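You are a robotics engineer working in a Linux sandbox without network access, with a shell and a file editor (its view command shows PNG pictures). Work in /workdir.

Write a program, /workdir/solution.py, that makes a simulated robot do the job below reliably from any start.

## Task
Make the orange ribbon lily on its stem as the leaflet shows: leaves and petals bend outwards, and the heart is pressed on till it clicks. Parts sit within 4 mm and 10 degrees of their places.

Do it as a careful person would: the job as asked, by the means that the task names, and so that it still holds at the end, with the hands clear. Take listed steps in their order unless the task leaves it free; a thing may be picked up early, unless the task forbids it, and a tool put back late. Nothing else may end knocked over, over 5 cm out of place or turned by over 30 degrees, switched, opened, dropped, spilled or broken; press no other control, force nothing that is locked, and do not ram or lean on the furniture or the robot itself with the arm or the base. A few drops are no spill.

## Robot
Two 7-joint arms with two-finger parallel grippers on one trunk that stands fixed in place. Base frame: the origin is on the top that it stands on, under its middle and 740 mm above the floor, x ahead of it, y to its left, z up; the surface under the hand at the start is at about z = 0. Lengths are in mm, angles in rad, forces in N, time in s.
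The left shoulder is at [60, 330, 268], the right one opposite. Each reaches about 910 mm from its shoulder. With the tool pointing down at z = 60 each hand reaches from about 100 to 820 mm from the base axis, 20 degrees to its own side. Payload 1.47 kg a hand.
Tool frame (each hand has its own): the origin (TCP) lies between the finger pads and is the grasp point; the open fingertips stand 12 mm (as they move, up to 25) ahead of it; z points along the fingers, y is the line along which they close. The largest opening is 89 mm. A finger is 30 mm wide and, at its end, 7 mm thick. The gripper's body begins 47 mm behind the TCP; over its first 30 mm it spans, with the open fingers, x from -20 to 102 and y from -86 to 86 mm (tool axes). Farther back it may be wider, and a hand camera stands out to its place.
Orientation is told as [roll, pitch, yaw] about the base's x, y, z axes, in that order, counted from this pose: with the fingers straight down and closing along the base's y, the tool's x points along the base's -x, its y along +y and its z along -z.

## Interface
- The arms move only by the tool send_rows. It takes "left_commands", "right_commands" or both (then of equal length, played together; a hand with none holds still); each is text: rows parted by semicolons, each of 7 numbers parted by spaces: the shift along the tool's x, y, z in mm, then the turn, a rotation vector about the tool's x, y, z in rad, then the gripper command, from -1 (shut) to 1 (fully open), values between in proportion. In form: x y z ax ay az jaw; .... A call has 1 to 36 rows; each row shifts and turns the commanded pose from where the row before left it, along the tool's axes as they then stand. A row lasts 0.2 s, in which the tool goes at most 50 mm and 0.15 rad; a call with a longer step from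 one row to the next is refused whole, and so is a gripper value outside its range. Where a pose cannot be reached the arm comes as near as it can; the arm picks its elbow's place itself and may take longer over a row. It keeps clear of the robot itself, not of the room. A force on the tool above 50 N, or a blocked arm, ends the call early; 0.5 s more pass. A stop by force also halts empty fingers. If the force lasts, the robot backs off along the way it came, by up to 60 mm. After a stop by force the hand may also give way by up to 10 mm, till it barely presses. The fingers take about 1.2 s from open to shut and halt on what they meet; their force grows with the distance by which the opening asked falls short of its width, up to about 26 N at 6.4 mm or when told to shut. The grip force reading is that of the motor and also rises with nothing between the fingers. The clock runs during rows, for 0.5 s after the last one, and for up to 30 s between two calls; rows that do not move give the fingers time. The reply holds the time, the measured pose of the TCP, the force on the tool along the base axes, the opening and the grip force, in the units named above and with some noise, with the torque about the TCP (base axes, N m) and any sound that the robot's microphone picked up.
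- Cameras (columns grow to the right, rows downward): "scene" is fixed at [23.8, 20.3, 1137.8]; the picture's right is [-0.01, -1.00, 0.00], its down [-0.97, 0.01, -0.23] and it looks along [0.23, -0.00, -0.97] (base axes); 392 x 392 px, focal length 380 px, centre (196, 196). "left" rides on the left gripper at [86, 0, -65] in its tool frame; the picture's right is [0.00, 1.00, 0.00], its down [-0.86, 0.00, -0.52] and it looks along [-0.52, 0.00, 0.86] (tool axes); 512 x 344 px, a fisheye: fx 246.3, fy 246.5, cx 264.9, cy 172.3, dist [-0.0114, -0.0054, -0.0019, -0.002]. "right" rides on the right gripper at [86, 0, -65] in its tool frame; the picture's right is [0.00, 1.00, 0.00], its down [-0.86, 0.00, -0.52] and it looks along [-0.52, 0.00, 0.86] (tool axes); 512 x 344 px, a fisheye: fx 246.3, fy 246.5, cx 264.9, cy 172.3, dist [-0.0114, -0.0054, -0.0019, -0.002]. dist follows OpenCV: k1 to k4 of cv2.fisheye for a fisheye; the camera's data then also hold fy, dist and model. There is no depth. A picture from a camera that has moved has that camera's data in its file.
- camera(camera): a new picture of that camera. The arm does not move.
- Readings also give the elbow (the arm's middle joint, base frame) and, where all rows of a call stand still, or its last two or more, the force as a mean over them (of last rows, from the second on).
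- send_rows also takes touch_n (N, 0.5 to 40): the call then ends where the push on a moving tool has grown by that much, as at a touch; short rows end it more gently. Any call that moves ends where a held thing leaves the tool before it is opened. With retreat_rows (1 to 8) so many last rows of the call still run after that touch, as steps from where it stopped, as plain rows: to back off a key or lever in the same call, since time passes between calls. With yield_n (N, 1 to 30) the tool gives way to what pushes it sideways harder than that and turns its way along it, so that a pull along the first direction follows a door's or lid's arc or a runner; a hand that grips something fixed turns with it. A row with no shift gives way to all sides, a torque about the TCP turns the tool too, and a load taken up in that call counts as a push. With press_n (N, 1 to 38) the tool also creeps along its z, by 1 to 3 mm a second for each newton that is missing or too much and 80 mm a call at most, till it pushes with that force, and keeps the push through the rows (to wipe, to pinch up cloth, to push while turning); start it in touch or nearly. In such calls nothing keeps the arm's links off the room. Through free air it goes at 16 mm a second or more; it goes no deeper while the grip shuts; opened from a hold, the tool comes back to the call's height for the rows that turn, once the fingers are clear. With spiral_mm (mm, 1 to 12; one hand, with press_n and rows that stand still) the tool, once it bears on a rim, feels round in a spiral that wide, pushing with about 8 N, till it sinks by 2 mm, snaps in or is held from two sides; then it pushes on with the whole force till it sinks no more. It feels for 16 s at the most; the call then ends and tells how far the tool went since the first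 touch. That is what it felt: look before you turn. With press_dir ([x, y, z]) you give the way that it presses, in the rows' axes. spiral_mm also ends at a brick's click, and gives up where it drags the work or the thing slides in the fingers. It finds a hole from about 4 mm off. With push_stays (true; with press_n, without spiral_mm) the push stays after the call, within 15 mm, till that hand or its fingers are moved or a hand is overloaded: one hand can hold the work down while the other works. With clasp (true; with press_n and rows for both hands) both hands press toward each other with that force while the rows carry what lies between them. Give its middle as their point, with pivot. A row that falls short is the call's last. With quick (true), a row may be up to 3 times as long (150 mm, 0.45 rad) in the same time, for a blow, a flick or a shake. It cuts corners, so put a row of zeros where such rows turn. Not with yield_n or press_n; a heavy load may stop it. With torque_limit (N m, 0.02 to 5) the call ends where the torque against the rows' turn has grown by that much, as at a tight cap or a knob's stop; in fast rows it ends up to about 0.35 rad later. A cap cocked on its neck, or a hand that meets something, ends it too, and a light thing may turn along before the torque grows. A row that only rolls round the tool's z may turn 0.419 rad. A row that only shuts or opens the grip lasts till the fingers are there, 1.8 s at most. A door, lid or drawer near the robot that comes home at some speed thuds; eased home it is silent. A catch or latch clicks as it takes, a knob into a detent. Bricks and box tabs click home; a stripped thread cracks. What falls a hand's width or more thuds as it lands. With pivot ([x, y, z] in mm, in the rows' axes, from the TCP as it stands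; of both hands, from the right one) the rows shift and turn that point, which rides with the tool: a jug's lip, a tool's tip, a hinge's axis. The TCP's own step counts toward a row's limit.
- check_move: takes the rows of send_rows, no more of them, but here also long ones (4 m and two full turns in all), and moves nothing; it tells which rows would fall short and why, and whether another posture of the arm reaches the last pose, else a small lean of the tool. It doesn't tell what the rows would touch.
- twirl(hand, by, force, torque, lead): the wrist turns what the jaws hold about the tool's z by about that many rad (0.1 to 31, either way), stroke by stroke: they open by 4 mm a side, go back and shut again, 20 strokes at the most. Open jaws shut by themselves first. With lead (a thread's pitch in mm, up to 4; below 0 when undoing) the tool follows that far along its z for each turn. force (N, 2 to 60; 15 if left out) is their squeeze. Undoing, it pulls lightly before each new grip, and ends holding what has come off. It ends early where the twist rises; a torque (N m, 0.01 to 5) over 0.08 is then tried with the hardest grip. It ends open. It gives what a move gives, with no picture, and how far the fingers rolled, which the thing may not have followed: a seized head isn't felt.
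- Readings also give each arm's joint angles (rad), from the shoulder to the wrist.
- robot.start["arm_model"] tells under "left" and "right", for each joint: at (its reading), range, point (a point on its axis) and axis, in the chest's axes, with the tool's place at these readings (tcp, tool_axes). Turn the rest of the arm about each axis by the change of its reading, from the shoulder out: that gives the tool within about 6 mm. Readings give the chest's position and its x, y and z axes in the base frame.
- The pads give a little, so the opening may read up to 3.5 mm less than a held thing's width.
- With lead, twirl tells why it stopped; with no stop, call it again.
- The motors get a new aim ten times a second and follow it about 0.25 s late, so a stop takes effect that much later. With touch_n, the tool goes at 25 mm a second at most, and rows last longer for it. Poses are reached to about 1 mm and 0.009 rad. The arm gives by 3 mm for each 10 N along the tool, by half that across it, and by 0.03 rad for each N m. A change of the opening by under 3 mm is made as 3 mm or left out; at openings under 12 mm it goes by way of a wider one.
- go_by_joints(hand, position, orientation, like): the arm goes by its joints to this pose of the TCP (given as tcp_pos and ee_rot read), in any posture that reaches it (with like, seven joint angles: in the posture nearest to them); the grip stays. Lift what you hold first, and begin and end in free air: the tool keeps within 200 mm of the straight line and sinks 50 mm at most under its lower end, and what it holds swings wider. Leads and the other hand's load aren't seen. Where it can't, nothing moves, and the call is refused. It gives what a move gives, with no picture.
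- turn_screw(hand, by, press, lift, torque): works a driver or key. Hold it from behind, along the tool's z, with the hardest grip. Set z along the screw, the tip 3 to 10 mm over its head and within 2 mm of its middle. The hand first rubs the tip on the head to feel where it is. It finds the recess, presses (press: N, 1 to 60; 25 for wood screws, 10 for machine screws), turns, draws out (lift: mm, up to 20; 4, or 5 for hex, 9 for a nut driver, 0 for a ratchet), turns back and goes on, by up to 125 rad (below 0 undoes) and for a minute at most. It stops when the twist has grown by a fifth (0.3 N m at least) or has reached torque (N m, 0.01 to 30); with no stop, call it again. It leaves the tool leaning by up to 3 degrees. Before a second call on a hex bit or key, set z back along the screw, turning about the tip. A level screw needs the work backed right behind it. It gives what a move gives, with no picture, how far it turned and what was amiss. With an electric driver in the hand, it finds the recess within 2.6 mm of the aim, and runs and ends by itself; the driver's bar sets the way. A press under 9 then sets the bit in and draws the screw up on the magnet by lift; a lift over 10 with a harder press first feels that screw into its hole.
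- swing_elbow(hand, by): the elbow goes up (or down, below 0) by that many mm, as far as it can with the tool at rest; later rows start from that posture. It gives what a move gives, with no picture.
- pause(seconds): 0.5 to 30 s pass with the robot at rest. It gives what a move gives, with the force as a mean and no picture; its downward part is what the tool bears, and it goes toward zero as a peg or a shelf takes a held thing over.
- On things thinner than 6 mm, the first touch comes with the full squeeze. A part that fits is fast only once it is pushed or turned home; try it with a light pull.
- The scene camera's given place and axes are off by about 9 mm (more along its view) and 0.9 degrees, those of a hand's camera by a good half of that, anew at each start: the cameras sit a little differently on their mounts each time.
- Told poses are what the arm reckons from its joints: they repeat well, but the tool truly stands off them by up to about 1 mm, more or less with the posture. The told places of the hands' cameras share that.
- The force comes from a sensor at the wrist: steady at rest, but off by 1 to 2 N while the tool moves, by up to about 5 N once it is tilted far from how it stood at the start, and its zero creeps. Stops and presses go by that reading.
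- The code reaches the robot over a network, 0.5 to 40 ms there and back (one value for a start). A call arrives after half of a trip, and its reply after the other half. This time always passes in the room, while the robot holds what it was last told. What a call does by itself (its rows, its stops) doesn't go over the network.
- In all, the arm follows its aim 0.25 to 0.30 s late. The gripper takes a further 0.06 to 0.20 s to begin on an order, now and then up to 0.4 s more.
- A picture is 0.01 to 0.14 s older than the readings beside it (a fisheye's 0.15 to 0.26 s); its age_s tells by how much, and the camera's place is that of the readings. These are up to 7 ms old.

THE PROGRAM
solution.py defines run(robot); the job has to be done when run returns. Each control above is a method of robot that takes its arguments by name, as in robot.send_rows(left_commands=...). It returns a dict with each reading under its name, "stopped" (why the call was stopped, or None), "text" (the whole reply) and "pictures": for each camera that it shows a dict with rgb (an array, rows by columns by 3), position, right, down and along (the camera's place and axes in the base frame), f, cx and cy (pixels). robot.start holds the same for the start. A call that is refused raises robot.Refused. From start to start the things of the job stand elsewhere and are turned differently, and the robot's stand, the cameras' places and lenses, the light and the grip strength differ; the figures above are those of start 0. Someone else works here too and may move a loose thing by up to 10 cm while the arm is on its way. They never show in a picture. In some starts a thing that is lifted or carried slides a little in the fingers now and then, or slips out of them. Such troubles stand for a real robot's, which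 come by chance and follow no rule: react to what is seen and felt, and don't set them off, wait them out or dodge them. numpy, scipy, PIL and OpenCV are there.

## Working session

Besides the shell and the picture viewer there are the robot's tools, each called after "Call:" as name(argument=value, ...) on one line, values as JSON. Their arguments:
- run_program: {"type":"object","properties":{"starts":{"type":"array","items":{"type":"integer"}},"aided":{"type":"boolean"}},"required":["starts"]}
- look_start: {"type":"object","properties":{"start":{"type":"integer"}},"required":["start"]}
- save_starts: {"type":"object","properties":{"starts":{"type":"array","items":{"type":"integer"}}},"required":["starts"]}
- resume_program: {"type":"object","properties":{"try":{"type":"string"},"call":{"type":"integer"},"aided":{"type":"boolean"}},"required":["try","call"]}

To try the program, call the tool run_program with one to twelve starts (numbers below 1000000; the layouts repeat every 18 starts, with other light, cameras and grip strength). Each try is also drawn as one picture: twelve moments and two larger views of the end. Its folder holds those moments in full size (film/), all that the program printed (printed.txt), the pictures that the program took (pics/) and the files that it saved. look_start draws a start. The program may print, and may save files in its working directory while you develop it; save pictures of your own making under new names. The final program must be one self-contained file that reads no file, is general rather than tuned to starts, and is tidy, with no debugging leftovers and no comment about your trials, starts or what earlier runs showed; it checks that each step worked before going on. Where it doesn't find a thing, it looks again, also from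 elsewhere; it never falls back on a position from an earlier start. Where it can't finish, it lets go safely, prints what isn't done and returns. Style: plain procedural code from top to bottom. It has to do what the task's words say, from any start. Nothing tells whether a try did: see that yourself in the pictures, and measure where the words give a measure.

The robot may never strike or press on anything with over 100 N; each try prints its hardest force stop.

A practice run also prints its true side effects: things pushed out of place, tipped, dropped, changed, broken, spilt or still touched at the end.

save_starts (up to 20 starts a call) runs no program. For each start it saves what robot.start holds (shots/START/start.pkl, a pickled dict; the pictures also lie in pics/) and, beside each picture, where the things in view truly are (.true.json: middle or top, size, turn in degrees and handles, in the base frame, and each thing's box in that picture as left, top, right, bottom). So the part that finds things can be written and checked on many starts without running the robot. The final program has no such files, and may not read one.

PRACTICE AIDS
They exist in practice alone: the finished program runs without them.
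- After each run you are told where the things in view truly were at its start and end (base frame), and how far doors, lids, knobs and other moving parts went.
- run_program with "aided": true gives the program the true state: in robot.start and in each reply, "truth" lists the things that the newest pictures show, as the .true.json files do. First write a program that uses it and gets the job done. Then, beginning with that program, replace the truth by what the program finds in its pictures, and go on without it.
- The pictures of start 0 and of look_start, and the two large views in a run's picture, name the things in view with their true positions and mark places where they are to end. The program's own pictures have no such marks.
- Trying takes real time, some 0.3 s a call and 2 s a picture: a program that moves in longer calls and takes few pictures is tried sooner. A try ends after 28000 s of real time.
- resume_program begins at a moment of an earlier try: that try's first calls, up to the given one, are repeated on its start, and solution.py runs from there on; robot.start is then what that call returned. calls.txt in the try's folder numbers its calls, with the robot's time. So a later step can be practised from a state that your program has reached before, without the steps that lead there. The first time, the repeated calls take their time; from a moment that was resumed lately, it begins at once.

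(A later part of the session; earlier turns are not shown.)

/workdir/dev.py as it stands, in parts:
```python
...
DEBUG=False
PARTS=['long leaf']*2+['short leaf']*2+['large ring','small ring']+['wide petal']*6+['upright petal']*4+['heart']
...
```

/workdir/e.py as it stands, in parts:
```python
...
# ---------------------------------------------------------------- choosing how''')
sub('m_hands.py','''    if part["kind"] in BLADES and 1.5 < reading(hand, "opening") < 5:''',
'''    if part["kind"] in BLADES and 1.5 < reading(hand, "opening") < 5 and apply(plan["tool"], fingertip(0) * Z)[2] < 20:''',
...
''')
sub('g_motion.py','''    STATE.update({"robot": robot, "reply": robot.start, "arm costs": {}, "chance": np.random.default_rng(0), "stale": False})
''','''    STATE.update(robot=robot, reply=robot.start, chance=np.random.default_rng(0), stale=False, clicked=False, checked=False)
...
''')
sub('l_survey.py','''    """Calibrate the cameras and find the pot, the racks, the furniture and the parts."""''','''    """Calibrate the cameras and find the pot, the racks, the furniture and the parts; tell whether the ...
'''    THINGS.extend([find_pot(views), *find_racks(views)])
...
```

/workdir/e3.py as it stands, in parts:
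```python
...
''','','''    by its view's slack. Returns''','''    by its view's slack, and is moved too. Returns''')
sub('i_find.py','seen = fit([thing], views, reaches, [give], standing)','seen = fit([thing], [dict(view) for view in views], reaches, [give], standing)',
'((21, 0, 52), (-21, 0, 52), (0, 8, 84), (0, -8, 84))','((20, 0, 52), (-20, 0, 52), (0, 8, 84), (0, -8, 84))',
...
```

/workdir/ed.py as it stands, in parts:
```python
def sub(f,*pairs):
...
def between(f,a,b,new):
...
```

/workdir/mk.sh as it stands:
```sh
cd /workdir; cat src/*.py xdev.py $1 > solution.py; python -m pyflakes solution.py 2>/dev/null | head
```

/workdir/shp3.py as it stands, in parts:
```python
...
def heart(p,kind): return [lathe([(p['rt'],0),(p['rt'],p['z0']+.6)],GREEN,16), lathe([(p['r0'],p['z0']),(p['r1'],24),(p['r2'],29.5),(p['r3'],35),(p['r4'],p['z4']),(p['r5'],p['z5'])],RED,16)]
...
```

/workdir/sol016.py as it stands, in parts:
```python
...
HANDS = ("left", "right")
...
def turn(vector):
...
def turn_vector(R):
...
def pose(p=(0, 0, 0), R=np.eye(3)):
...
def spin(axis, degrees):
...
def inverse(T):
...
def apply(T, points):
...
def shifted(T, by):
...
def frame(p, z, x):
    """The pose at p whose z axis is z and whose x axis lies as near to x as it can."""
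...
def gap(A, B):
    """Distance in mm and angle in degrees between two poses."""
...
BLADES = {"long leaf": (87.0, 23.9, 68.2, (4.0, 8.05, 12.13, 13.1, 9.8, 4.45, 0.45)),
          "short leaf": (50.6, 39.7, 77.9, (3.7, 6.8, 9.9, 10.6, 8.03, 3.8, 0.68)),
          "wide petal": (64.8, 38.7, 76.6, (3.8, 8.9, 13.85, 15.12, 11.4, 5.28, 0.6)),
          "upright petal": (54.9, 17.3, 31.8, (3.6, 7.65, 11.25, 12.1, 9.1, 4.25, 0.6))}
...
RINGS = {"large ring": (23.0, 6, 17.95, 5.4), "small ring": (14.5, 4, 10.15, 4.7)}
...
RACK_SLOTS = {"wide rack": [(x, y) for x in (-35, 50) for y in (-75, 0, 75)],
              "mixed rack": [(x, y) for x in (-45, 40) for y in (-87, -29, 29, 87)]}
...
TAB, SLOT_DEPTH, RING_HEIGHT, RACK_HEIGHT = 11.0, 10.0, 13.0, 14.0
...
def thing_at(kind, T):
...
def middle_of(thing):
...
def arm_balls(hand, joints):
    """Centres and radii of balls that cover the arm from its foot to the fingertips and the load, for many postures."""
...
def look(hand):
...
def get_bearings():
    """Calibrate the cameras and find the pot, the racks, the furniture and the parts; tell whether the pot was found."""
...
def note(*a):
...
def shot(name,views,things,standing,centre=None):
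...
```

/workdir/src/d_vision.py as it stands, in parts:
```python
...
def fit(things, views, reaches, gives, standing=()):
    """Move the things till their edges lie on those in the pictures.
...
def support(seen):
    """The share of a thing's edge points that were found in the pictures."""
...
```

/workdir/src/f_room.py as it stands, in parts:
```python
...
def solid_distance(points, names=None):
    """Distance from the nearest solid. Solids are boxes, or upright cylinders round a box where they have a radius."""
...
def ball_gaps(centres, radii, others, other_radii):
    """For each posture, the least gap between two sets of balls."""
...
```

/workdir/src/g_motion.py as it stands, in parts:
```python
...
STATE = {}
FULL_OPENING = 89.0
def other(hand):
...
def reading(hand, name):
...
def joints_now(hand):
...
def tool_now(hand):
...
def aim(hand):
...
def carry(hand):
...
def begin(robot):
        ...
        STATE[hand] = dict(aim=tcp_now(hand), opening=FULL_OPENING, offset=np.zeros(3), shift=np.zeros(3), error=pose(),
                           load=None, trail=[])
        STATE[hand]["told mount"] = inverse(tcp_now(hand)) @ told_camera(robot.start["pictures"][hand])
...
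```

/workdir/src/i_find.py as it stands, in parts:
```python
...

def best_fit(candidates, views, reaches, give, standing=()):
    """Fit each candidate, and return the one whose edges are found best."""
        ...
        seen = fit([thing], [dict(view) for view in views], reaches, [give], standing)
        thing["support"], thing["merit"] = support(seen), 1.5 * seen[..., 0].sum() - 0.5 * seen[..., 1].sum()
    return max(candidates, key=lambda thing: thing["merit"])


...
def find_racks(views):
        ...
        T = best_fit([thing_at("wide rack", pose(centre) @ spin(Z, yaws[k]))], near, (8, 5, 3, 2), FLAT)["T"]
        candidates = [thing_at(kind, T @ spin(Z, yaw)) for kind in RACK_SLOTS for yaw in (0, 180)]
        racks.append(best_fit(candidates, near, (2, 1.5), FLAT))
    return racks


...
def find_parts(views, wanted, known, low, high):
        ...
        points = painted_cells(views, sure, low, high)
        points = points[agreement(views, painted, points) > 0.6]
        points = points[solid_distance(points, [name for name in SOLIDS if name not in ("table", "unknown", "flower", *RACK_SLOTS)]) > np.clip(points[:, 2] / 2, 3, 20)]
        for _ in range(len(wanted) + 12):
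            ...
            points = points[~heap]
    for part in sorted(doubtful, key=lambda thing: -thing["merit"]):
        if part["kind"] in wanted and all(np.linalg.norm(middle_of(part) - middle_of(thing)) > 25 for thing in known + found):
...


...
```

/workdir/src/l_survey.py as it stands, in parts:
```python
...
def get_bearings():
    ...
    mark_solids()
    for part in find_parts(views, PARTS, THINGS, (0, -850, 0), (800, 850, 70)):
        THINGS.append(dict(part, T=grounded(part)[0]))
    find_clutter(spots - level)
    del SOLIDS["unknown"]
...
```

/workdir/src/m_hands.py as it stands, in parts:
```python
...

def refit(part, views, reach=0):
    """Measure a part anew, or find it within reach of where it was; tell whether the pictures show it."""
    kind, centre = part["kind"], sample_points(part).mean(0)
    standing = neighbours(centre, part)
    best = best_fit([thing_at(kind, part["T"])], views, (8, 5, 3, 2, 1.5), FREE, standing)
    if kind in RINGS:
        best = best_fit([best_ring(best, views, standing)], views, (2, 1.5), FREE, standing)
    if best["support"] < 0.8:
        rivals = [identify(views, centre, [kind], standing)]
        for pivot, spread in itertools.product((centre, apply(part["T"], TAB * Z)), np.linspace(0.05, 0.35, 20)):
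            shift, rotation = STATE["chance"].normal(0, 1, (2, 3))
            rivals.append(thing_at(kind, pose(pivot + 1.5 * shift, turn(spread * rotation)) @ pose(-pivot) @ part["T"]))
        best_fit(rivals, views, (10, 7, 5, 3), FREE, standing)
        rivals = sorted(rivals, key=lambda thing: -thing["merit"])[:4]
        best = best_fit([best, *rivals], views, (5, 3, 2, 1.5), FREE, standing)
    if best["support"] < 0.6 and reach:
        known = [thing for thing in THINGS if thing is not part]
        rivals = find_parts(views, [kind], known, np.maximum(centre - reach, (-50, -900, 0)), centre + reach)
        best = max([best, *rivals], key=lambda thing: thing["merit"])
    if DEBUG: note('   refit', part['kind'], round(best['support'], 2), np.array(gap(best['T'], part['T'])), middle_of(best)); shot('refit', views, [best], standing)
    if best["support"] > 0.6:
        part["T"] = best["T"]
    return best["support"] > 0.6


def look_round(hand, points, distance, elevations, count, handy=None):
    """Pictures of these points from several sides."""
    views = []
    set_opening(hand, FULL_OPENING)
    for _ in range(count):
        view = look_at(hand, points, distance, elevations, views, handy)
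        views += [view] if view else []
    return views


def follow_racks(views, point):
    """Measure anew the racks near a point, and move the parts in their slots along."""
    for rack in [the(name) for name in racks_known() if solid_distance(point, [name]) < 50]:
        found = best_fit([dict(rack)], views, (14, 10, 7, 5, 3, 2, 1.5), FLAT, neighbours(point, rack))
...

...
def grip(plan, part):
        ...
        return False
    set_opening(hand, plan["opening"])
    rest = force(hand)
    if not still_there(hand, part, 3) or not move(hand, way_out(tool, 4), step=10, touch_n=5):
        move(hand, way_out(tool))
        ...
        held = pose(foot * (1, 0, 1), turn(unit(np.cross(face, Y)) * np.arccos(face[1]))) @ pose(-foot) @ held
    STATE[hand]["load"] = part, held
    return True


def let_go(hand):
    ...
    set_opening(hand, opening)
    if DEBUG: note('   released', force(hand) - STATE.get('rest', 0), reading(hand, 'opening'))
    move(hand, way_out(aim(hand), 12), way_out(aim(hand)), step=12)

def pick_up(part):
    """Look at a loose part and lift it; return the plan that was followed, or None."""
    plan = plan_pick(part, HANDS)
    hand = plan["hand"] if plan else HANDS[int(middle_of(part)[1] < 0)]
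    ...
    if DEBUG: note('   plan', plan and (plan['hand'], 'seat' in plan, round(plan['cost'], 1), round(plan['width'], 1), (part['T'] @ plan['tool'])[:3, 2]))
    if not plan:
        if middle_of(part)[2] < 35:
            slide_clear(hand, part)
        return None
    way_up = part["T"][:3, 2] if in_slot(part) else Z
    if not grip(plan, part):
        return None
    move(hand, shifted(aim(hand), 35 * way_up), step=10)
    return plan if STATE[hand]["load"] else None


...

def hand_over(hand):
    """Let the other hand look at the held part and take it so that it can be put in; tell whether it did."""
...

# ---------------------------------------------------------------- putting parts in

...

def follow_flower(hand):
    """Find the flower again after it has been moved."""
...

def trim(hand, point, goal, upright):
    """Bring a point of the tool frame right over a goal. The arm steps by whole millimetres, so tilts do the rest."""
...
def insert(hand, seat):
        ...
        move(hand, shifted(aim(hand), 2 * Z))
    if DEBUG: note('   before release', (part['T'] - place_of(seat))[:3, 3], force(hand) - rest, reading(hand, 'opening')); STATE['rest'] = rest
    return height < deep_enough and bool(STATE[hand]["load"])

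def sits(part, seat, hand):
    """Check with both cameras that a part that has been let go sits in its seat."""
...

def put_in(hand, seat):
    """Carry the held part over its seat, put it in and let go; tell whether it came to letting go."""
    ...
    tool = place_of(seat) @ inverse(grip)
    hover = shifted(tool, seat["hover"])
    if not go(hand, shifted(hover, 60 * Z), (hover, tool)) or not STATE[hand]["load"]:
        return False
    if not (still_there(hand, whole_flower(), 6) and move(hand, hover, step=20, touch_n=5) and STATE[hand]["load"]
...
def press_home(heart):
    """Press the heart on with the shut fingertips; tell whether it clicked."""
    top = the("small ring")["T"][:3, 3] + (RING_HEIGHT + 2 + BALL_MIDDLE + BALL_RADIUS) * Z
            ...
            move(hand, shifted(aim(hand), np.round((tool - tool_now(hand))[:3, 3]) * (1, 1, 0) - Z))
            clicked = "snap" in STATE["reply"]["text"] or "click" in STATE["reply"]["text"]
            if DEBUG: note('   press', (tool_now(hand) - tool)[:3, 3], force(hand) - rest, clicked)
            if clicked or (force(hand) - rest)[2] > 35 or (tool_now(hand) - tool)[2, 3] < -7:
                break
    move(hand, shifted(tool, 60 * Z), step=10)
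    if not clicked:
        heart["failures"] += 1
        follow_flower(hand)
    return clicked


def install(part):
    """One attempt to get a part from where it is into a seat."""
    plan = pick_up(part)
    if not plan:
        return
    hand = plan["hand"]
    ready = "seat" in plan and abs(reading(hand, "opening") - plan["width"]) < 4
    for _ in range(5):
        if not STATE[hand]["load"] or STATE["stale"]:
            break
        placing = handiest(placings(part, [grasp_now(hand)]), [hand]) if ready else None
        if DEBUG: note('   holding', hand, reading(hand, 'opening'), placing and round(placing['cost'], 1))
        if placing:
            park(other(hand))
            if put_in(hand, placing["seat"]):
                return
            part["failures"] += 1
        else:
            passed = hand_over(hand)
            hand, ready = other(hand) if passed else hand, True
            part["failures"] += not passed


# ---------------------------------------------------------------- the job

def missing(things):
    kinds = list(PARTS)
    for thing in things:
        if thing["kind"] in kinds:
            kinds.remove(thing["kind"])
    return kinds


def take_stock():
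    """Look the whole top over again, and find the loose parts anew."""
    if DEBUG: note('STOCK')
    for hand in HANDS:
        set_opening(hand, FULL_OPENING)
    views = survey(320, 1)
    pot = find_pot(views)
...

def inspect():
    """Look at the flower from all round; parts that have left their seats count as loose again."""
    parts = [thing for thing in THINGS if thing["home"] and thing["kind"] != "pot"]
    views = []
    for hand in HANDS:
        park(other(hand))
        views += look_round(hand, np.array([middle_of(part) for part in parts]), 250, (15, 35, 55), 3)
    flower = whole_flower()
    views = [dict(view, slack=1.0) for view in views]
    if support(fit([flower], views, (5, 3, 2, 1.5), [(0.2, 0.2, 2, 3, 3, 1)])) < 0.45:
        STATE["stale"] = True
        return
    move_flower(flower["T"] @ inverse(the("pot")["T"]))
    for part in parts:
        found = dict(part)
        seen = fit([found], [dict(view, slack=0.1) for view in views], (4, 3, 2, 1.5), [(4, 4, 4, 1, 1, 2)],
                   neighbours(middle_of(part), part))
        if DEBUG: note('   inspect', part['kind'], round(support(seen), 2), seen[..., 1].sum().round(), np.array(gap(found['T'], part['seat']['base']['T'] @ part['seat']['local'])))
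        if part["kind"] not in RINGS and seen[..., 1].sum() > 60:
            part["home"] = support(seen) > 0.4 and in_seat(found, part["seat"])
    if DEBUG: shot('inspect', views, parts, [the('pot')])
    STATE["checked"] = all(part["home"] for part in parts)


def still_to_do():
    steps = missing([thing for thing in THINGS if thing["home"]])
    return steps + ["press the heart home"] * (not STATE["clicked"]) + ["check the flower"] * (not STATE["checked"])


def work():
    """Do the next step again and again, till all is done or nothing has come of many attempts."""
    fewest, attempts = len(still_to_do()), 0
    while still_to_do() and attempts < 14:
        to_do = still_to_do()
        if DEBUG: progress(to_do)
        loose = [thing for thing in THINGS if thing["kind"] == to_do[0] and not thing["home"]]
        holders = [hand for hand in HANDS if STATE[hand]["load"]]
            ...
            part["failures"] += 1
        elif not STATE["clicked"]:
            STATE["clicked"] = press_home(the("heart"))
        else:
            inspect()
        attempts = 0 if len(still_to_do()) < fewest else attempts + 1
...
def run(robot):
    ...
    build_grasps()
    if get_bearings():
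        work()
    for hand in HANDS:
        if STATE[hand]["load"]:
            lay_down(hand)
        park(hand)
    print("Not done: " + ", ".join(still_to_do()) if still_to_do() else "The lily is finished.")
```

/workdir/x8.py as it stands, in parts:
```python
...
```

```bash
cd /workdir; cat > e5.py <<'EOF'
from ed import *
f='m_hands.py'
between(f,'def refit(','def follow_racks(','''def refit(part, views, reach=0):
    """Measure a part anew, or find it within reach of where it was; tell whether the pictures show it."""
    kind, centre = part["kind"], sample_points(part).mean(0)
    standing = neighbours(centre, part)
    best = best_fit([thing_at(kind, part["T"])], views, (8, 5, 3, 2, 1.5), FREE, standing)
    if kind in RINGS:
        best = best_fit([best_ring(best, views, standing)], views, (2, 1.5), FREE, standing)
    if best["support"] < 0.8:
        rivals = [identify(views, centre, [kind], standing)]
        for pivot, spread in itertools.product((centre, apply(part["T"], TAB * Z)), np.linspace(0.05, 0.35, 20)):
            shift, rotation = STATE["chance"].normal(0, 1, (2, 3))
            rivals.append(thing_at(kind, pose(pivot + 1.5 * shift, turn(spread * rotation)) @ pose(-pivot) @ part["T"]))
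        best_fit(rivals, views, (10, 7, 5, 3), FREE, standing)
        best = best_fit([best, *sorted(rivals, key=merit_of)[-4:]], views, (5, 3, 2, 1.5), FREE, standing)
    if best["support"] < 0.6:
        best = max(best, identify(views, centre, [kind], standing, stray=25), key=merit_of)
    if best["support"] < 0.6 and reach:
        known = [thing for thing in THINGS if thing is not part]
        best = max([best, *find_parts(views, [kind], known, np.maximum(centre - reach, (-50, -900, 0)), centre + reach)], key=merit_of)
    if DEBUG: note('   refit', part['kind'], round(best['support'], 2), np.array(gap(best['T'], part['T'])), middle_of(best)); shot('refit', views, [best], standing)
    if best["support"] > 0.6:
        part["T"] = frame(best["T"][:3, 3], best["T"][:3, 2], part["T"][:3, 0]) if kind == "heart" else best["T"]
    return best["support"] > 0.6


def look_round(hand, points, distance, elevations, count, handy=None, earlier=()):
    """Pictures of these points from so many more sides."""
    views = list(earlier)
    set_opening(hand, FULL_OPENING)
    for _ in range(count):
        view = look_at(hand, points, distance, elevations, views, handy)
        views += [view] if view else []
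    return views


''')
sub(f,'''    set_opening(hand, plan["opening"])
    rest = force(hand)
''','''    set_opening(hand, plan["opening"])
    rest = STATE[hand]["rest"] = force(hand)
''','''    STATE[hand]["load"] = part, held
    return True
''','''    STATE[hand].update(load=(part, held), sure="seat" in plan and abs(reading(hand, "opening") - plan["width"]) < 4)
    return True
''','''force(hand) - STATE.get('rest', 0)''','''force(hand) - STATE[hand]['rest']''','''def pick_up(part):
    """Look at a loose part and lift it; return the plan that was followed, or None."""
''','''def lift(hand, way_up):
    """Lift a part that has just been gripped, and tell whether it came along. One that holds fast is not forced."""
    start = aim(hand)
    for height in (2, 4, 7, 12, 35):
        move(hand, shifted(start, height * way_up), step=10)
        if STATE[hand]["load"] and (force(hand) - STATE[hand]["rest"])[2] < -2.5:
            if DEBUG: note('   HOLDS FAST', height, force(hand) - STATE[hand]['rest'])
            move(hand, start, step=5)
            let_go(hand)
            return False
    return bool(STATE[hand]["load"])


def pick_up(part):
    """Look at a loose part and lift it; return the hand that holds it, or None."""
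''','''    if not grip(plan, part):
        return None
    move(hand, shifted(aim(hand), 35 * way_up), step=10)
    return plan if STATE[hand]["load"] else None
''','''    return hand if grip(plan, part) and lift(hand, way_up) else None
''')
between(f,'def hand_over(','# ---------------------------------------------------------------- putting parts in','''def show_part(hand):
    """Hold a part out, and let the other hand's camera measure how it sits in the fingers; tell whether that worked."""
    part = STATE[hand]["load"][0]
    if not any(go(hand, T) for T in plan_meeting(hand)[:3]) or not STATE[hand]["load"]:
        return False
    views = look_round(other(hand), sample_points(part), 175, (0, 20, 40, 60), 3)
    STATE[hand]["sure"] = len(views) > 1 and refit(part, views)
    STATE[hand]["load"] = part, inverse(tool_now(hand)) @ part["T"]
    return STATE[hand]["sure"]


def hand_over(hand):
    """Let the other hand take the held part so that it can be put in; tell whether it did."""
    part = STATE[hand]["load"][0]
    plan = handiest(placings(part, pickings(part, GRASPS[part["kind"]], hand)), [other(hand)], part)
    if DEBUG: note('   take over', reading(hand, 'opening'), plan and (round(plan['cost'], 1), round(plan['width'], 1), (part['T'] @ plan['tool'])[:3, 2]))
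    if not plan or not grip(plan, part):
        return False
    let_go(hand)
    return True


''')
between(f,'def follow_flower(','def trim(','''def register(views, *standing):
    """Measure the whole flower anew, and settle the cameras on it; tell whether their pictures show it."""
    flower, settled = whole_flower(), [dict(view) for view in views]
    shown = support(fit([flower], settled, (7, 5, 3, 2, 1.5), [(0.2, 0.2, 2, 3, 3, 1)], standing))
    if DEBUG: note('   register', len(views), round(shown, 2), (flower['T'] - the('pot')['T'])[:3, 3], round(gap(flower['T'], the('pot')['T'])[1], 1))
    if shown > 0.4:
        move_flower(flower["T"] @ inverse(the("pot")["T"]))
        views[:] = settled
    return shown > 0.4


def find_flower(views):
    """Find the flower where it was or where it has been moved to; tell whether that worked."""
    if register([dict(view, slack=1.0) for view in best_views(views, the("pot")["T"][:3, 3] + 60 * Z, 6)]):
        return True
    pot = find_pot(views)
    if DEBUG: note('   follow', pot and (round(pot['support'], 2), (pot['T'] - the('pot')['T'])[:3, 3], gap(pot['T'], the('pot')['T'])[1]))
    if pot:
        move_flower(pot["T"] @ inverse(the("pot")["T"]))
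    return bool(pot)


def follow_flower(hand):
    STATE["stale"] |= not find_flower(look_round(hand, np.array([the("pot")["T"][:3, 3] + 50 * Z]), 330, (55, 70), 4))


def measure(part, seat, views):
    """Measure a part and its seat finely in the same pictures; tell whether they show both."""
    base = seat["base"]
    found = [dict(part), dict(base, focus=seat["local"][:3, 3] + seat["depth"] * Z)]
    gives = [(15, 15, 15, 5, 5, 5), (0.2, 0.2, 1, 2, 2, 2) if base["kind"] == "pot" else (1, 1, 2, 2, 2, 2)]
    standing = neighbours(place_of(seat)[:3, 3], part, base)
    part_shown, seat_shown = map(support, fit(found, [dict(view) for view in views], (4, 3, 2, 1.5, 1.5), gives, standing))
    if DEBUG: note('   measure', len(views), round(part_shown, 2), round(seat_shown, 2), 'part', (found[0]['T'] - part['T'])[:3, 3], round(gap(found[0]['T'], part['T'])[1], 1), 'seat', (found[1]['T'] @ seat['local'] - place_of(seat))[:3, 3], round(gap(found[1]['T'], base['T'])[1], 1)); shot('measure', views, found, standing, part['T'][:3, 3])
    if part_shown < 0.5 or seat_shown < 0.3:
        return False
    move_flower(found[1]["T"] @ inverse(base["T"]) if base["kind"] == "pot" else pose((found[1]["T"] - base["T"])[:3, 3]))
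    part["T"], base["T"] = found[0]["T"], found[1]["T"]
    return True


def watch(hand, seat):
    """Let both cameras measure how the held part stands to its seat; tell whether that worked."""
    part, sides = STATE[hand]["load"][0], []
    points = np.array([part["T"][:3, 3], apply(part["T"], 12 * Z), place_of(seat)[:3, 3] + seat["depth"] * Z])
    for fewest in (2, 1):
        sides = look_round(other(hand), points, 200, (20, 35, 50, 65), 2, earlier=sides)
        views = [dict(view, slack=1.0) for view in sides] + [look(hand)]
        if len(sides) < fewest or not register(views, part):
            continue
        found = best_fit([dict(part)], views, (10, 7, 5, 3, 2, 1.5), (15, 15, 15, 5, 5, 5), neighbours(points[0], part))
        if DEBUG: note('   held', round(found['support'], 2), (found['T'] - part['T'])[:3, 3], round(gap(found['T'], part['T'])[1], 1))
        part["T"] = found["T"]
        if found["support"] < 0.62:
            refit(part, views)
        STATE[hand]["sure"] = measure(part, seat, views)
        if STATE[hand]["sure"]:
            STATE[hand]["load"] = part, inverse(tool_now(hand)) @ part["T"]
            return True
        carry(hand)
    return False


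def has_room(hand, seat):
    """Tell whether the held part, as it now sits in the fingers, can go straight into its seat; the other arm makes way."""
    part, grip = STATE[hand]["load"]
    tool = place_of(seat) @ inverse(grip)
    distance, angle = gap(part["T"], shifted(place_of(seat), seat["hover"]))
    options = [option for option in placings_now(hand) if gap(place_of(option["seat"]), place_of(seat))[1] < 1]
    if DEBUG and not (options and distance < 20 and angle < 20): note('   no room with this grip', len(options), distance, angle)
    if not options or distance > 20 or angle > 20 or not reachable(hand, tool):
        return False
    balls, radii = arm_balls(hand, joints_now(hand)[None])
    swept = balls + np.array([(0, 0, 0), (tool - aim(hand))[:3, 3], (way_out(tool) - aim(hand))[:3, 3]])[:, None]
    return ball_gaps(swept, radii, *arm_balls(other(hand), joints_now(other(hand))[None])).min() > 20 or park(other(hand))


''')
sub(f,"; STATE['rest'] = rest","; STATE[hand]['rest'] = rest")
between(f,'def sits(','def put_in(','''def occupant(kind, seat, views, *but):
    """The part that the pictures show in a seat; it has no support if it is found beside it."""
    leaning = [thing_at(kind, place_of(seat) @ pose(5 * Z) @ spin(Y, lean) @ pose(-5 * Z)) for lean in ((0, 4) if kind in BLADES else (0,))]
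    standing = neighbours(place_of(seat)[:3, 3], *but)
    found = best_fit(leaning, [dict(view, slack=0.3) for view in views], (4, 3, 2, 1.5), (4, 4, 4, 1, 1, 2), standing)
    if DEBUG: note('   occupant', kind, round(found['support'], 2), round(found['merit']), in_seat(found, seat), apply(inverse(place_of(seat)), found['T'][:3, 3]), np.degrees(turn_vector(place_of(seat)[:3, :3].T @ found['T'][:3, :3])))
    return dict(found, seat=seat, support=found["support"] * in_seat(found, seat))


def sits(part, seat, hand):
    """Check with both cameras that a part that has been let go sits in its seat."""
    views = [look(other(hand)), look(hand)]
    for second_look, enough in ((False, 0.55), (True, 0.45 if part["kind"] in BLADES else 0.3)):
        if second_look:
            park(hand)
            views = look_round(other(hand), sample_points(part), 200, (20, 35, 50, 65), 3)
        views = [dict(view, slack=1.0) for view in views]
        part["T"] = place_of(seat)
        register(views, part)
        found = occupant(part["kind"], seat, views, part)
        if DEBUG: shot('sits', views, [found], neighbours(middle_of(part), part))
        if found["support"] > enough and (second_look or found["merit"] > 30):
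            part["T"] = found["T"]
            return True
    return False


''')
sub(f,'''    hover = shifted(tool, seat["hover"])
    if not go(''','''    hover = shifted(tool, seat["hover"])
    STATE["clicked"] &= part["kind"] != "heart"
    if not go(''','''    """Press the heart on with the shut fingertips; tell whether it clicked."""''','''    """Press the heart on with the shut fingertips till it clicks."""''',
'''    if not plan:
        return False
    hand, tool = plan["hand"], plan["tool"]
    park(other(hand))
    if not go(hand, shifted(tool, 60 * Z), (tool,)):
        return False
    set_opening(hand, 0)
    clicked = False
''','''    if not plan:
        return
    hand, tool = plan["hand"], plan["tool"]
    park(other(hand))
    if not go(hand, shifted(tool, 60 * Z), (tool,)):
        return
    set_opening(hand, 0)
''','''            clicked = "snap" in STATE["reply"]["text"] or "click" in STATE["reply"]["text"]
''','','''force(hand) - rest, clicked)
            if clicked or''','''force(hand) - rest, STATE['clicked'])
            if STATE["clicked"] or''','''    if not clicked:
        heart["failures"] += 1
        follow_flower(hand)
    return clicked
''','''    if not STATE["clicked"]:
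        heart["failures"] += 1
        follow_flower(hand)
''')
between(f,'def install(','# ---------------------------------------------------------------- the job','''def install(part):
    """One attempt to get a part from where it is into a seat."""
    hand, last_chance = pick_up(part), part["failures"] + 3
    for _ in range(7):
        if not hand or not STATE[hand]["load"] or STATE["stale"]:
            break
        placing = STATE[hand]["sure"] and handiest(placings_now(hand), [hand])
        if DEBUG: note('   holding', hand, reading(hand, 'opening'), STATE[hand]['sure'], placing and round(placing['cost'], 1))
        if placing and part["failures"] <= last_chance:
            park(other(hand))
            if put_in(hand, placing["seat"]):
                break
            part["failures"] += 1
        elif part["failures"] >= last_chance:
            break
        elif show_part(hand) and hand_over(hand):
            hand = other(hand)
        else:
            part["failures"] += 1


''')
between(f,'def take_stock(','def still_to_do(','''def inspect():
    """Look at the flower from all round and note which seats are taken; tell whether no part has left its seat."""
    at_home, views = [thing for thing in THINGS if thing["home"]], []
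    for hand in HANDS:
        park(other(hand))
        views += look_round(hand, np.array([middle_of(thing) for thing in at_home]), 250, (15, 35, 55), 3)
    views = [dict(view, slack=1.0) for view in views]
    if not register(views):
        STATE["stale"] = True
        return False
    for part in at_home:
        if part["kind"] in BLADES or part["kind"] == "heart":
            part["home"] = occupant(part["kind"], part["seat"], views, part)["support"] > 0.4
    if DEBUG: shot('inspect', views, at_home[1:], [the('pot')])
    for kind in missing([thing for thing in THINGS if thing["home"]])[:1]:
        for seat in seats_for(kind)[:None if kind in BLADES else 1]:
            found = occupant(kind, seat, views)
            THINGS.extend([dict(found, home=True)] * int(found["support"] > 0.55))
    return all(thing["home"] for thing in at_home)


def take_stock():
    """Look the whole top over again, and find the flower and the loose parts anew."""
    if DEBUG: note('STOCK')
    for hand in HANDS:
        set_opening(hand, FULL_OPENING)
    views = survey(320, 1)
    THINGS[:] = [thing for thing in THINGS if thing["home"]] + find_racks(views)
    mark_solids()
    STATE["stale"] = not find_flower(views)
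    find_loose_parts(views)
    if missing(THINGS):
        inspect()


''')
sub(f,'''            STATE["clicked"] = press_home(the("heart"))
        else:
            inspect()''','''            press_home(the("heart"))
        else:
            STATE["checked"] = inspect()''')
between(f,'def missing(','def inspect(','')
sub('i_find.py','''def best_fit(''','''def merit_of(thing):
    return thing["merit"]


def best_fit(''','''    return max(candidates, key=lambda thing: thing["merit"])''','''    return max(candidates, key=merit_of)''',
'''sorted(doubtful, key=lambda thing: -thing["merit"])''','''sorted(doubtful, key=merit_of, reverse=True)''',
'''        points = points[agreement(views, painted, points) > 0.6]
''','''        points = points[(points[:, 2] < 70) | (solid_distance(points, ["flower"]) < 40)]
        points = points[agreement(views, painted, points) > 0.6]
''')
open('src/i_find.py','a').write('''

def missing(things):
    kinds = list(PARTS)
    for thing in things:
        if thing["kind"] in kinds:
            kinds.remove(thing["kind"])
    return kinds


def find_loose_parts(views, height=230):
    for part in find_parts(views, missing(THINGS), THINGS, (0, -800, 0), (800, 800, height)):
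        THINGS.append(dict(part, T=grounded(part)[0]))
''')
sub('l_survey.py','''    for part in find_parts(views, PARTS, THINGS, (0, -850, 0), (800, 850, 70)):
        THINGS.append(dict(part, T=grounded(part)[0]))
''','''    find_loose_parts(views, height=70)
''')
sub('g_motion.py','load=None, trail=[])','load=None, sure=False, rest=np.zeros(3), trail=[])')
EOF
python e5.py && sh mk.sh x8.py; cat truth.py | head -30; cat dev.py | head -40
```

```text
import json,sys
def things(i):
    out={}
    for c in ['scene','left','right']:
        for t in json.load(open(f'/workdir/shots/{i}/pics/000_{c}.true.json'))['things']:
            out[(t['name'],tuple(t['centre']))]=t
    return [out[k] for k in sorted(out)]
if __name__=='__main__':
    for i in sys.argv[1:]:
        print('start',i)
        for t in things(i):
            print('  ',{k:v for k,v in t.items() if k not in('box','size')} if len(t)>7 else (t['name'],t['centre'],t['yaw'],t['tilt'],t['foot_top_z']))
import glob,pickle,time,os,sys
for f in sorted(glob.glob('/workdir/src/*.py')): exec(compile(open(f).read(),f,'exec'))
np.set_printoptions(precision=2,suppress=True,linewidth=170)
from truth import things as truth
class Fake:
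    def camera(s,camera): return {'pictures':{camera:s.pic}}
def logdir(i): return f'/workdir/runs/{"007" if i==0 else "008" if i<10 else "009"}_start{i}'
def survey_views(i):
    r=Fake(); r.start=pickle.load(open(f'/workdir/shots/{i}/start.pkl','rb')); begin(r); build_shapes(); V=[]
    for tag,h,p,rd in pickle.load(open(logdir(i)+'/log.pkl','rb'))[0]:
        if tag=='survey': r.pic=p; STATE['reply']=rd; V.append(look(h))
    return V
def calibrated(i):
    V=survey_views(i); f=f'/workdir/cache/cal{i}.pkl'
    if not os.path.exists(f):
        spots=calibrate(V)
        for h in HANDS: find_fingers(h,[v for v in V if v['hand']==h])
        pickle.dump((spots,[v['told'] for v in V],{h:STATE[h] for h in HANDS}),open(f,'wb'))
    spots,told,st=pickle.load(open(f,"rb")); [STATE[h].update(st[h]) for h in HANDS]
    for v,t in zip(V,told): v['told']=t; settle(v)
    return V,spots
def draw(view,things,size=70,scale=4,centre=None,standing=(),gamma=1,text=None):
    c=project(view,middle_of(things[0])) if centre is None else np.array(centre) if len(centre)==2 else project(view,np.array(centre))
    M=np.array([[1/scale,0,c[0]-size],[0,1/scale,c[1]-size]])
    im=cv2.warpAffine(255*(view['rgb']/255)**gamma,M,(int(2*size*scale),)*2,flags=cv2.INTER_CUBIC|cv2.WARP_INVERSE_MAP).clip(0,255).astype(np.uint8)[:,:,::-1].copy()
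    for t in things:
        cover=np.concatenate([view['cover'],triangles_of([(s['shape'],s['T']) for s in list(things)+list(standing) if s is not t])])
        pts,n,pa,_=outline(t["shape"],t["T"],view,cover,[],2); uv=(project(view,apply(t['T'],pts))-c+size)*scale
        for u,k in zip(uv,pa): cv2.circle(im,tuple(np.round(u*8).astype(int)),5,(255,255,0) if k else (0,255,255),-1,cv2.LINE_AA,3)
    if text: cv2.putText(im,text,(2,12),0,.4,(255,255,255),1)
    return im
def sheet(ims,out,cols):
    ims=list(ims)
    while len(ims)%cols: ims.append(ims[0]*0)
    cv2.imwrite(out,np.vstack([np.hstack(ims[i:i+cols]) for i in range(0,len(ims),cols)]))
DEBUG=False
PARTS=['long leaf']*2+['short leaf']*2+['large ring','small ring']+['wide petal']*6+['upright petal']*4+['heart']
def scene(i):
    V,spots=calibrated(i); f=f'/workdir/cache/sc{i}.pkl'; THINGS.clear()
    if not os.path.exists(f):
```

```bash
cd /workdir; cat > e6.py <<'EOF'
from ed import *
f='m_hands.py'
sub(f,'''    for height in (2, 4, 7, 12, 35):
        move(hand, shifted(start, height * way_up), step=10)
''','''    for height in (6, 12, 35):
        move(hand, shifted(start, height * way_up), step=height / 3)
        if DEBUG and abs((force(hand) - STATE[hand]['rest'])[2]) > 1: note('   lifting', height, force(hand) - STATE[hand]['rest'])
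''','''        if part["kind"] in BLADES or part["kind"] == "heart":
            part["home"] = occupant(part["kind"], part["seat"], views, part)["support"] > 0.4
''','''        if part["kind"] in BLADES:
            found = occupant(part["kind"], part["seat"], views, part)
            part["home"] = found["support"] > 0.38 or found["sought"] < 60
''','''    find_loose_parts(views)
    if missing(THINGS):
        inspect()
''','''    find_loose_parts(views)
    if not STATE["stale"] and not inspect():
        THINGS[:] = [thing for thing in THINGS if thing["home"] or thing["kind"] in RACK_SLOTS]
        find_loose_parts(views)
''','''note which seats are taken; tell whether no part has left its seat."""''','''note which seats are taken; tell whether all is as it was thought to be."""''',
'''    return all(thing["home"] for thing in at_home)
''','''    return all(thing["home"] for thing in at_home) and sum(thing["home"] for thing in THINGS) == len(at_home)
''','''        heart["failures"] += 1
        follow_flower(hand)
''','''        follow_flower(hand)
        heart.update(home=sits(heart, heart["seat"], hand), failures=heart["failures"] + 1)
''','''    for rack in [the(name) for name in racks_known() if solid_distance(point, [name]) < 50]:''',
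'''    for rack in [thing for thing in THINGS if thing["kind"] in RACK_SLOTS and solid_distance(point, [thing["kind"]]) < 50]:''',
"round(found['merit']), in_seat","round(found['sought']), in_seat",
'''(second_look or found["merit"] > 30)''','''(second_look or found["sought"] > 70)''',
'''    if get_bearings():
        work()
''','''    try:
        if get_bearings():
            work()
    except robot.Refused as refusal:
        print(f"The robot refused a call: {refusal}")
''')
sub('i_find.py','''        thing["support"], thing["merit"] = support(seen), 1.5 * seen[..., 0].sum() - 0.5 * seen[..., 1].sum()
''','''        found, sought = seen.sum((0, 1))
        thing.update(support=support(seen), sought=sought, merit=1.5 * found - 0.5 * sought)
''','''        candidates = [thing_at(kind, T @ spin(Z, yaw)) for kind in RACK_SLOTS for yaw in (0, 180)]
''','''        kinds = [kind for kind in RACK_SLOTS if not racks or kind != racks[0]["kind"]]
        candidates = [thing_at(kind, T @ spin(Z, yaw)) for kind in kinds for yaw in (0, 180)]
''')
EOF
python e6.py; echo "LIMIT.update(fail=16,time=6000)" > x8.py; sh mk.sh x8.py; python - <<'EOF'
from truth import things
for i in range(18):
    ts=[t for t in things(i) if any(k in t['name'] for k in('leaf','petal','ring','heart','pot'))and 'leaflet' not in t['name']]
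    print(i,len(ts),round(min(t['centre'][1] for t in ts)),round(max(t['centre'][1] for t in ts)),end=' | ')
EOF
cat st.py; cat lg.sh; cat why.sh
```

```text
0 16 -429 496 | 1 16 -530 419 | 2 16 -335 542 | 3 16 -390 488 | 4 16 -222 713 | 5 16 -179 557 | 6 16 -495 360 | 7 16 -301 514 | 8 16 -391 553 | 9 16 -203 560 | 10 16 -438 458 | 11 16 -275 528 | 12 16 -303 546 | 13 16 -516 375 | 14 16 -448 457 | 15 16 -229 471 | 16 16 -408 527 | 17 16 -405 463 | import sys,glob,re,numpy as np
np.set_printoptions(precision=2,suppress=True,linewidth=200)
from collections import defaultdict
R=defaultdict(list); S=defaultdict(list)
for f in sorted(g for r in sys.argv[1:] for g in glob.glob(f'runs/{int(r):03d}_start*/log.txt')):
    feels=[]
    for l in open(f):
        w=l.split()
        if len(w)<3: continue
        if w[2]=='PART': kind=' '.join(w[3:5]) if w[3]!='heart' else 'heart'
        if w[2]=='holding': 
            if feels: R[kind].append((f,n,feels,False))
            feels=[]
        if w[2]=='feel': n=w[0]; feels.append([np.array(x.split()[-6:],float) for x in l.split('|')])
        if w[2]=='sits':
            if feels: R[kind].append((f,n,feels,True)); feels=[]
            S[kind].append([float(x) for x in re.findall(r'-?\d+\.\d*',l.split(')')[-1])])
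for k,v in R.items():
    print(k,'feels',[len(x[2]) if x[3] else -len(x[2]) for x in v])
    e=np.array([x[2][-1][-1] for x in v if x[3]]); print('   end mean',e.mean(0),'sd',e.std(0)); s=np.array(S[k]); print('   sits mean',s.mean(0),'sd',s.std(0),'max',abs(s).max(0))
# lg.sh run start [from to]
f=runs/$(printf %03d $1)_start$2/log.txt
grep -v -e 'heap' -e 'no way' -e REFUSED -e 'no path' -e '^ *\[' -e '^ \[' $f | awk -v a=${3:-0} -v b=${4:-99999} '$1>=a && $1<=b' | sed -e 's/  */ /g' -e 's/np.float64//g' -e 's/np.True_/T/g' -e 's/np.False_/F/g' | cut -c1-${5:-230}
# why.sh run start... : the lines before each follow
r=$1; shift
for s in $@; do echo == $s; grep -v -e '^ *\[' -e heap -e REFUSED -e 'no path' -e 'no way . *look_at' runs/$(printf %03d $r)_start$s/log.txt | sed -e 's/  */ /g' -e 's/np.float64//g' | awk '/PART/{p=$4" "$5} /holding/{n=0; next} /follow/{for(i=0;i<n;i++) print p, L[i]; n=0; next} !/still there flower 0.[5-9]/{L[n++]=substr($0,1,150)}' ; done
```

```bash
cd /workdir; python -m pyflakes --version; cat > und.py <<'EOF'
import ast,builtins,sys,symtable
src=open(sys.argv[1]).read(); top=symtable.symtable(src,'s','exec')
g={s.get_name() for s in top.get_symbols() if s.is_assigned() or s.is_imported() or s.is_namespace()}|set(dir(builtins)); used=set()
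def walk(t):
    for s in t.get_symbols():
        if s.is_global() and s.is_referenced():
            used.add(s.get_name())
            if s.get_name() not in g: print('undefined',s.get_name(),t.get_name())
        if t.get_type()=='function' and s.is_local() and s.is_assigned() and not s.is_referenced() and s.get_name() not in('_',) and not any(s.get_name() in [x.get_name() for x in c.get_symbols()] for c in t.get_children()): print('unused',s.get_name(),t.get_name())
    for c in t.get_children(): walk(c)
walk(top)
if len(sys.argv)>2: print('unused globals',sorted(g-used-set(dir(builtins))-{s.get_name() for s in top.get_symbols() if s.is_referenced()}))
EOF
echo 'cd /workdir; cat src/*.py xdev.py $1 > solution.py; python und.py solution.py' > mk.sh; sh mk.sh x8.py; python und.py solution.py 1
```

```text
unused x box
unused y box
unused half_x box
unused half_y box
unused distance ring_pieces
unused upper arm_balls
unused forearm arm_balls
unused rise arm_balls
unused knuckles find_fingers
unused around best_views
unused sockets find_pot
unused yaw find_pot
unused points genexpr
unused paint genexpr
unused T find_racks
unused pivot guesses
unused kind best_ring
unused flip best_ring
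unused span clearance
unused tools rated
unused edge build_grasps
unused rib build_grasps
unused onward build_grasps
unused reach makeshift_grasps
unused load in_the_way
unused rotation line_posture
unused cover look_at
unused top slide_clear
unused x box
unused y box
unused half_x box
unused half_y box
unused distance ring_pieces
unused upper arm_balls
unused forearm arm_balls
unused rise arm_balls
unused knuckles find_fingers
unused around best_views
unused sockets find_pot
unused yaw find_pot
unused points genexpr
unused paint genexpr
unused T find_racks
unused pivot guesses
unused kind best_ring
unused flip best_ring
unused span clearance
unused tools rated
unused edge build_grasps
unused rib build_grasps
unused onward build_grasps
unused reach makeshift_grasps
unused load in_the_way
unused rotation line_posture
unused cover look_at
unused top slide_clear
unused globals ['restore']
python3.13: No module named pyflakes
```

```bash
cd /workdir; sed -i "/print('unused',s.get_name/d" und.py; sh mk.sh x8.py; cp solution.py sol023.py; echo ok
```

```text
ok
```

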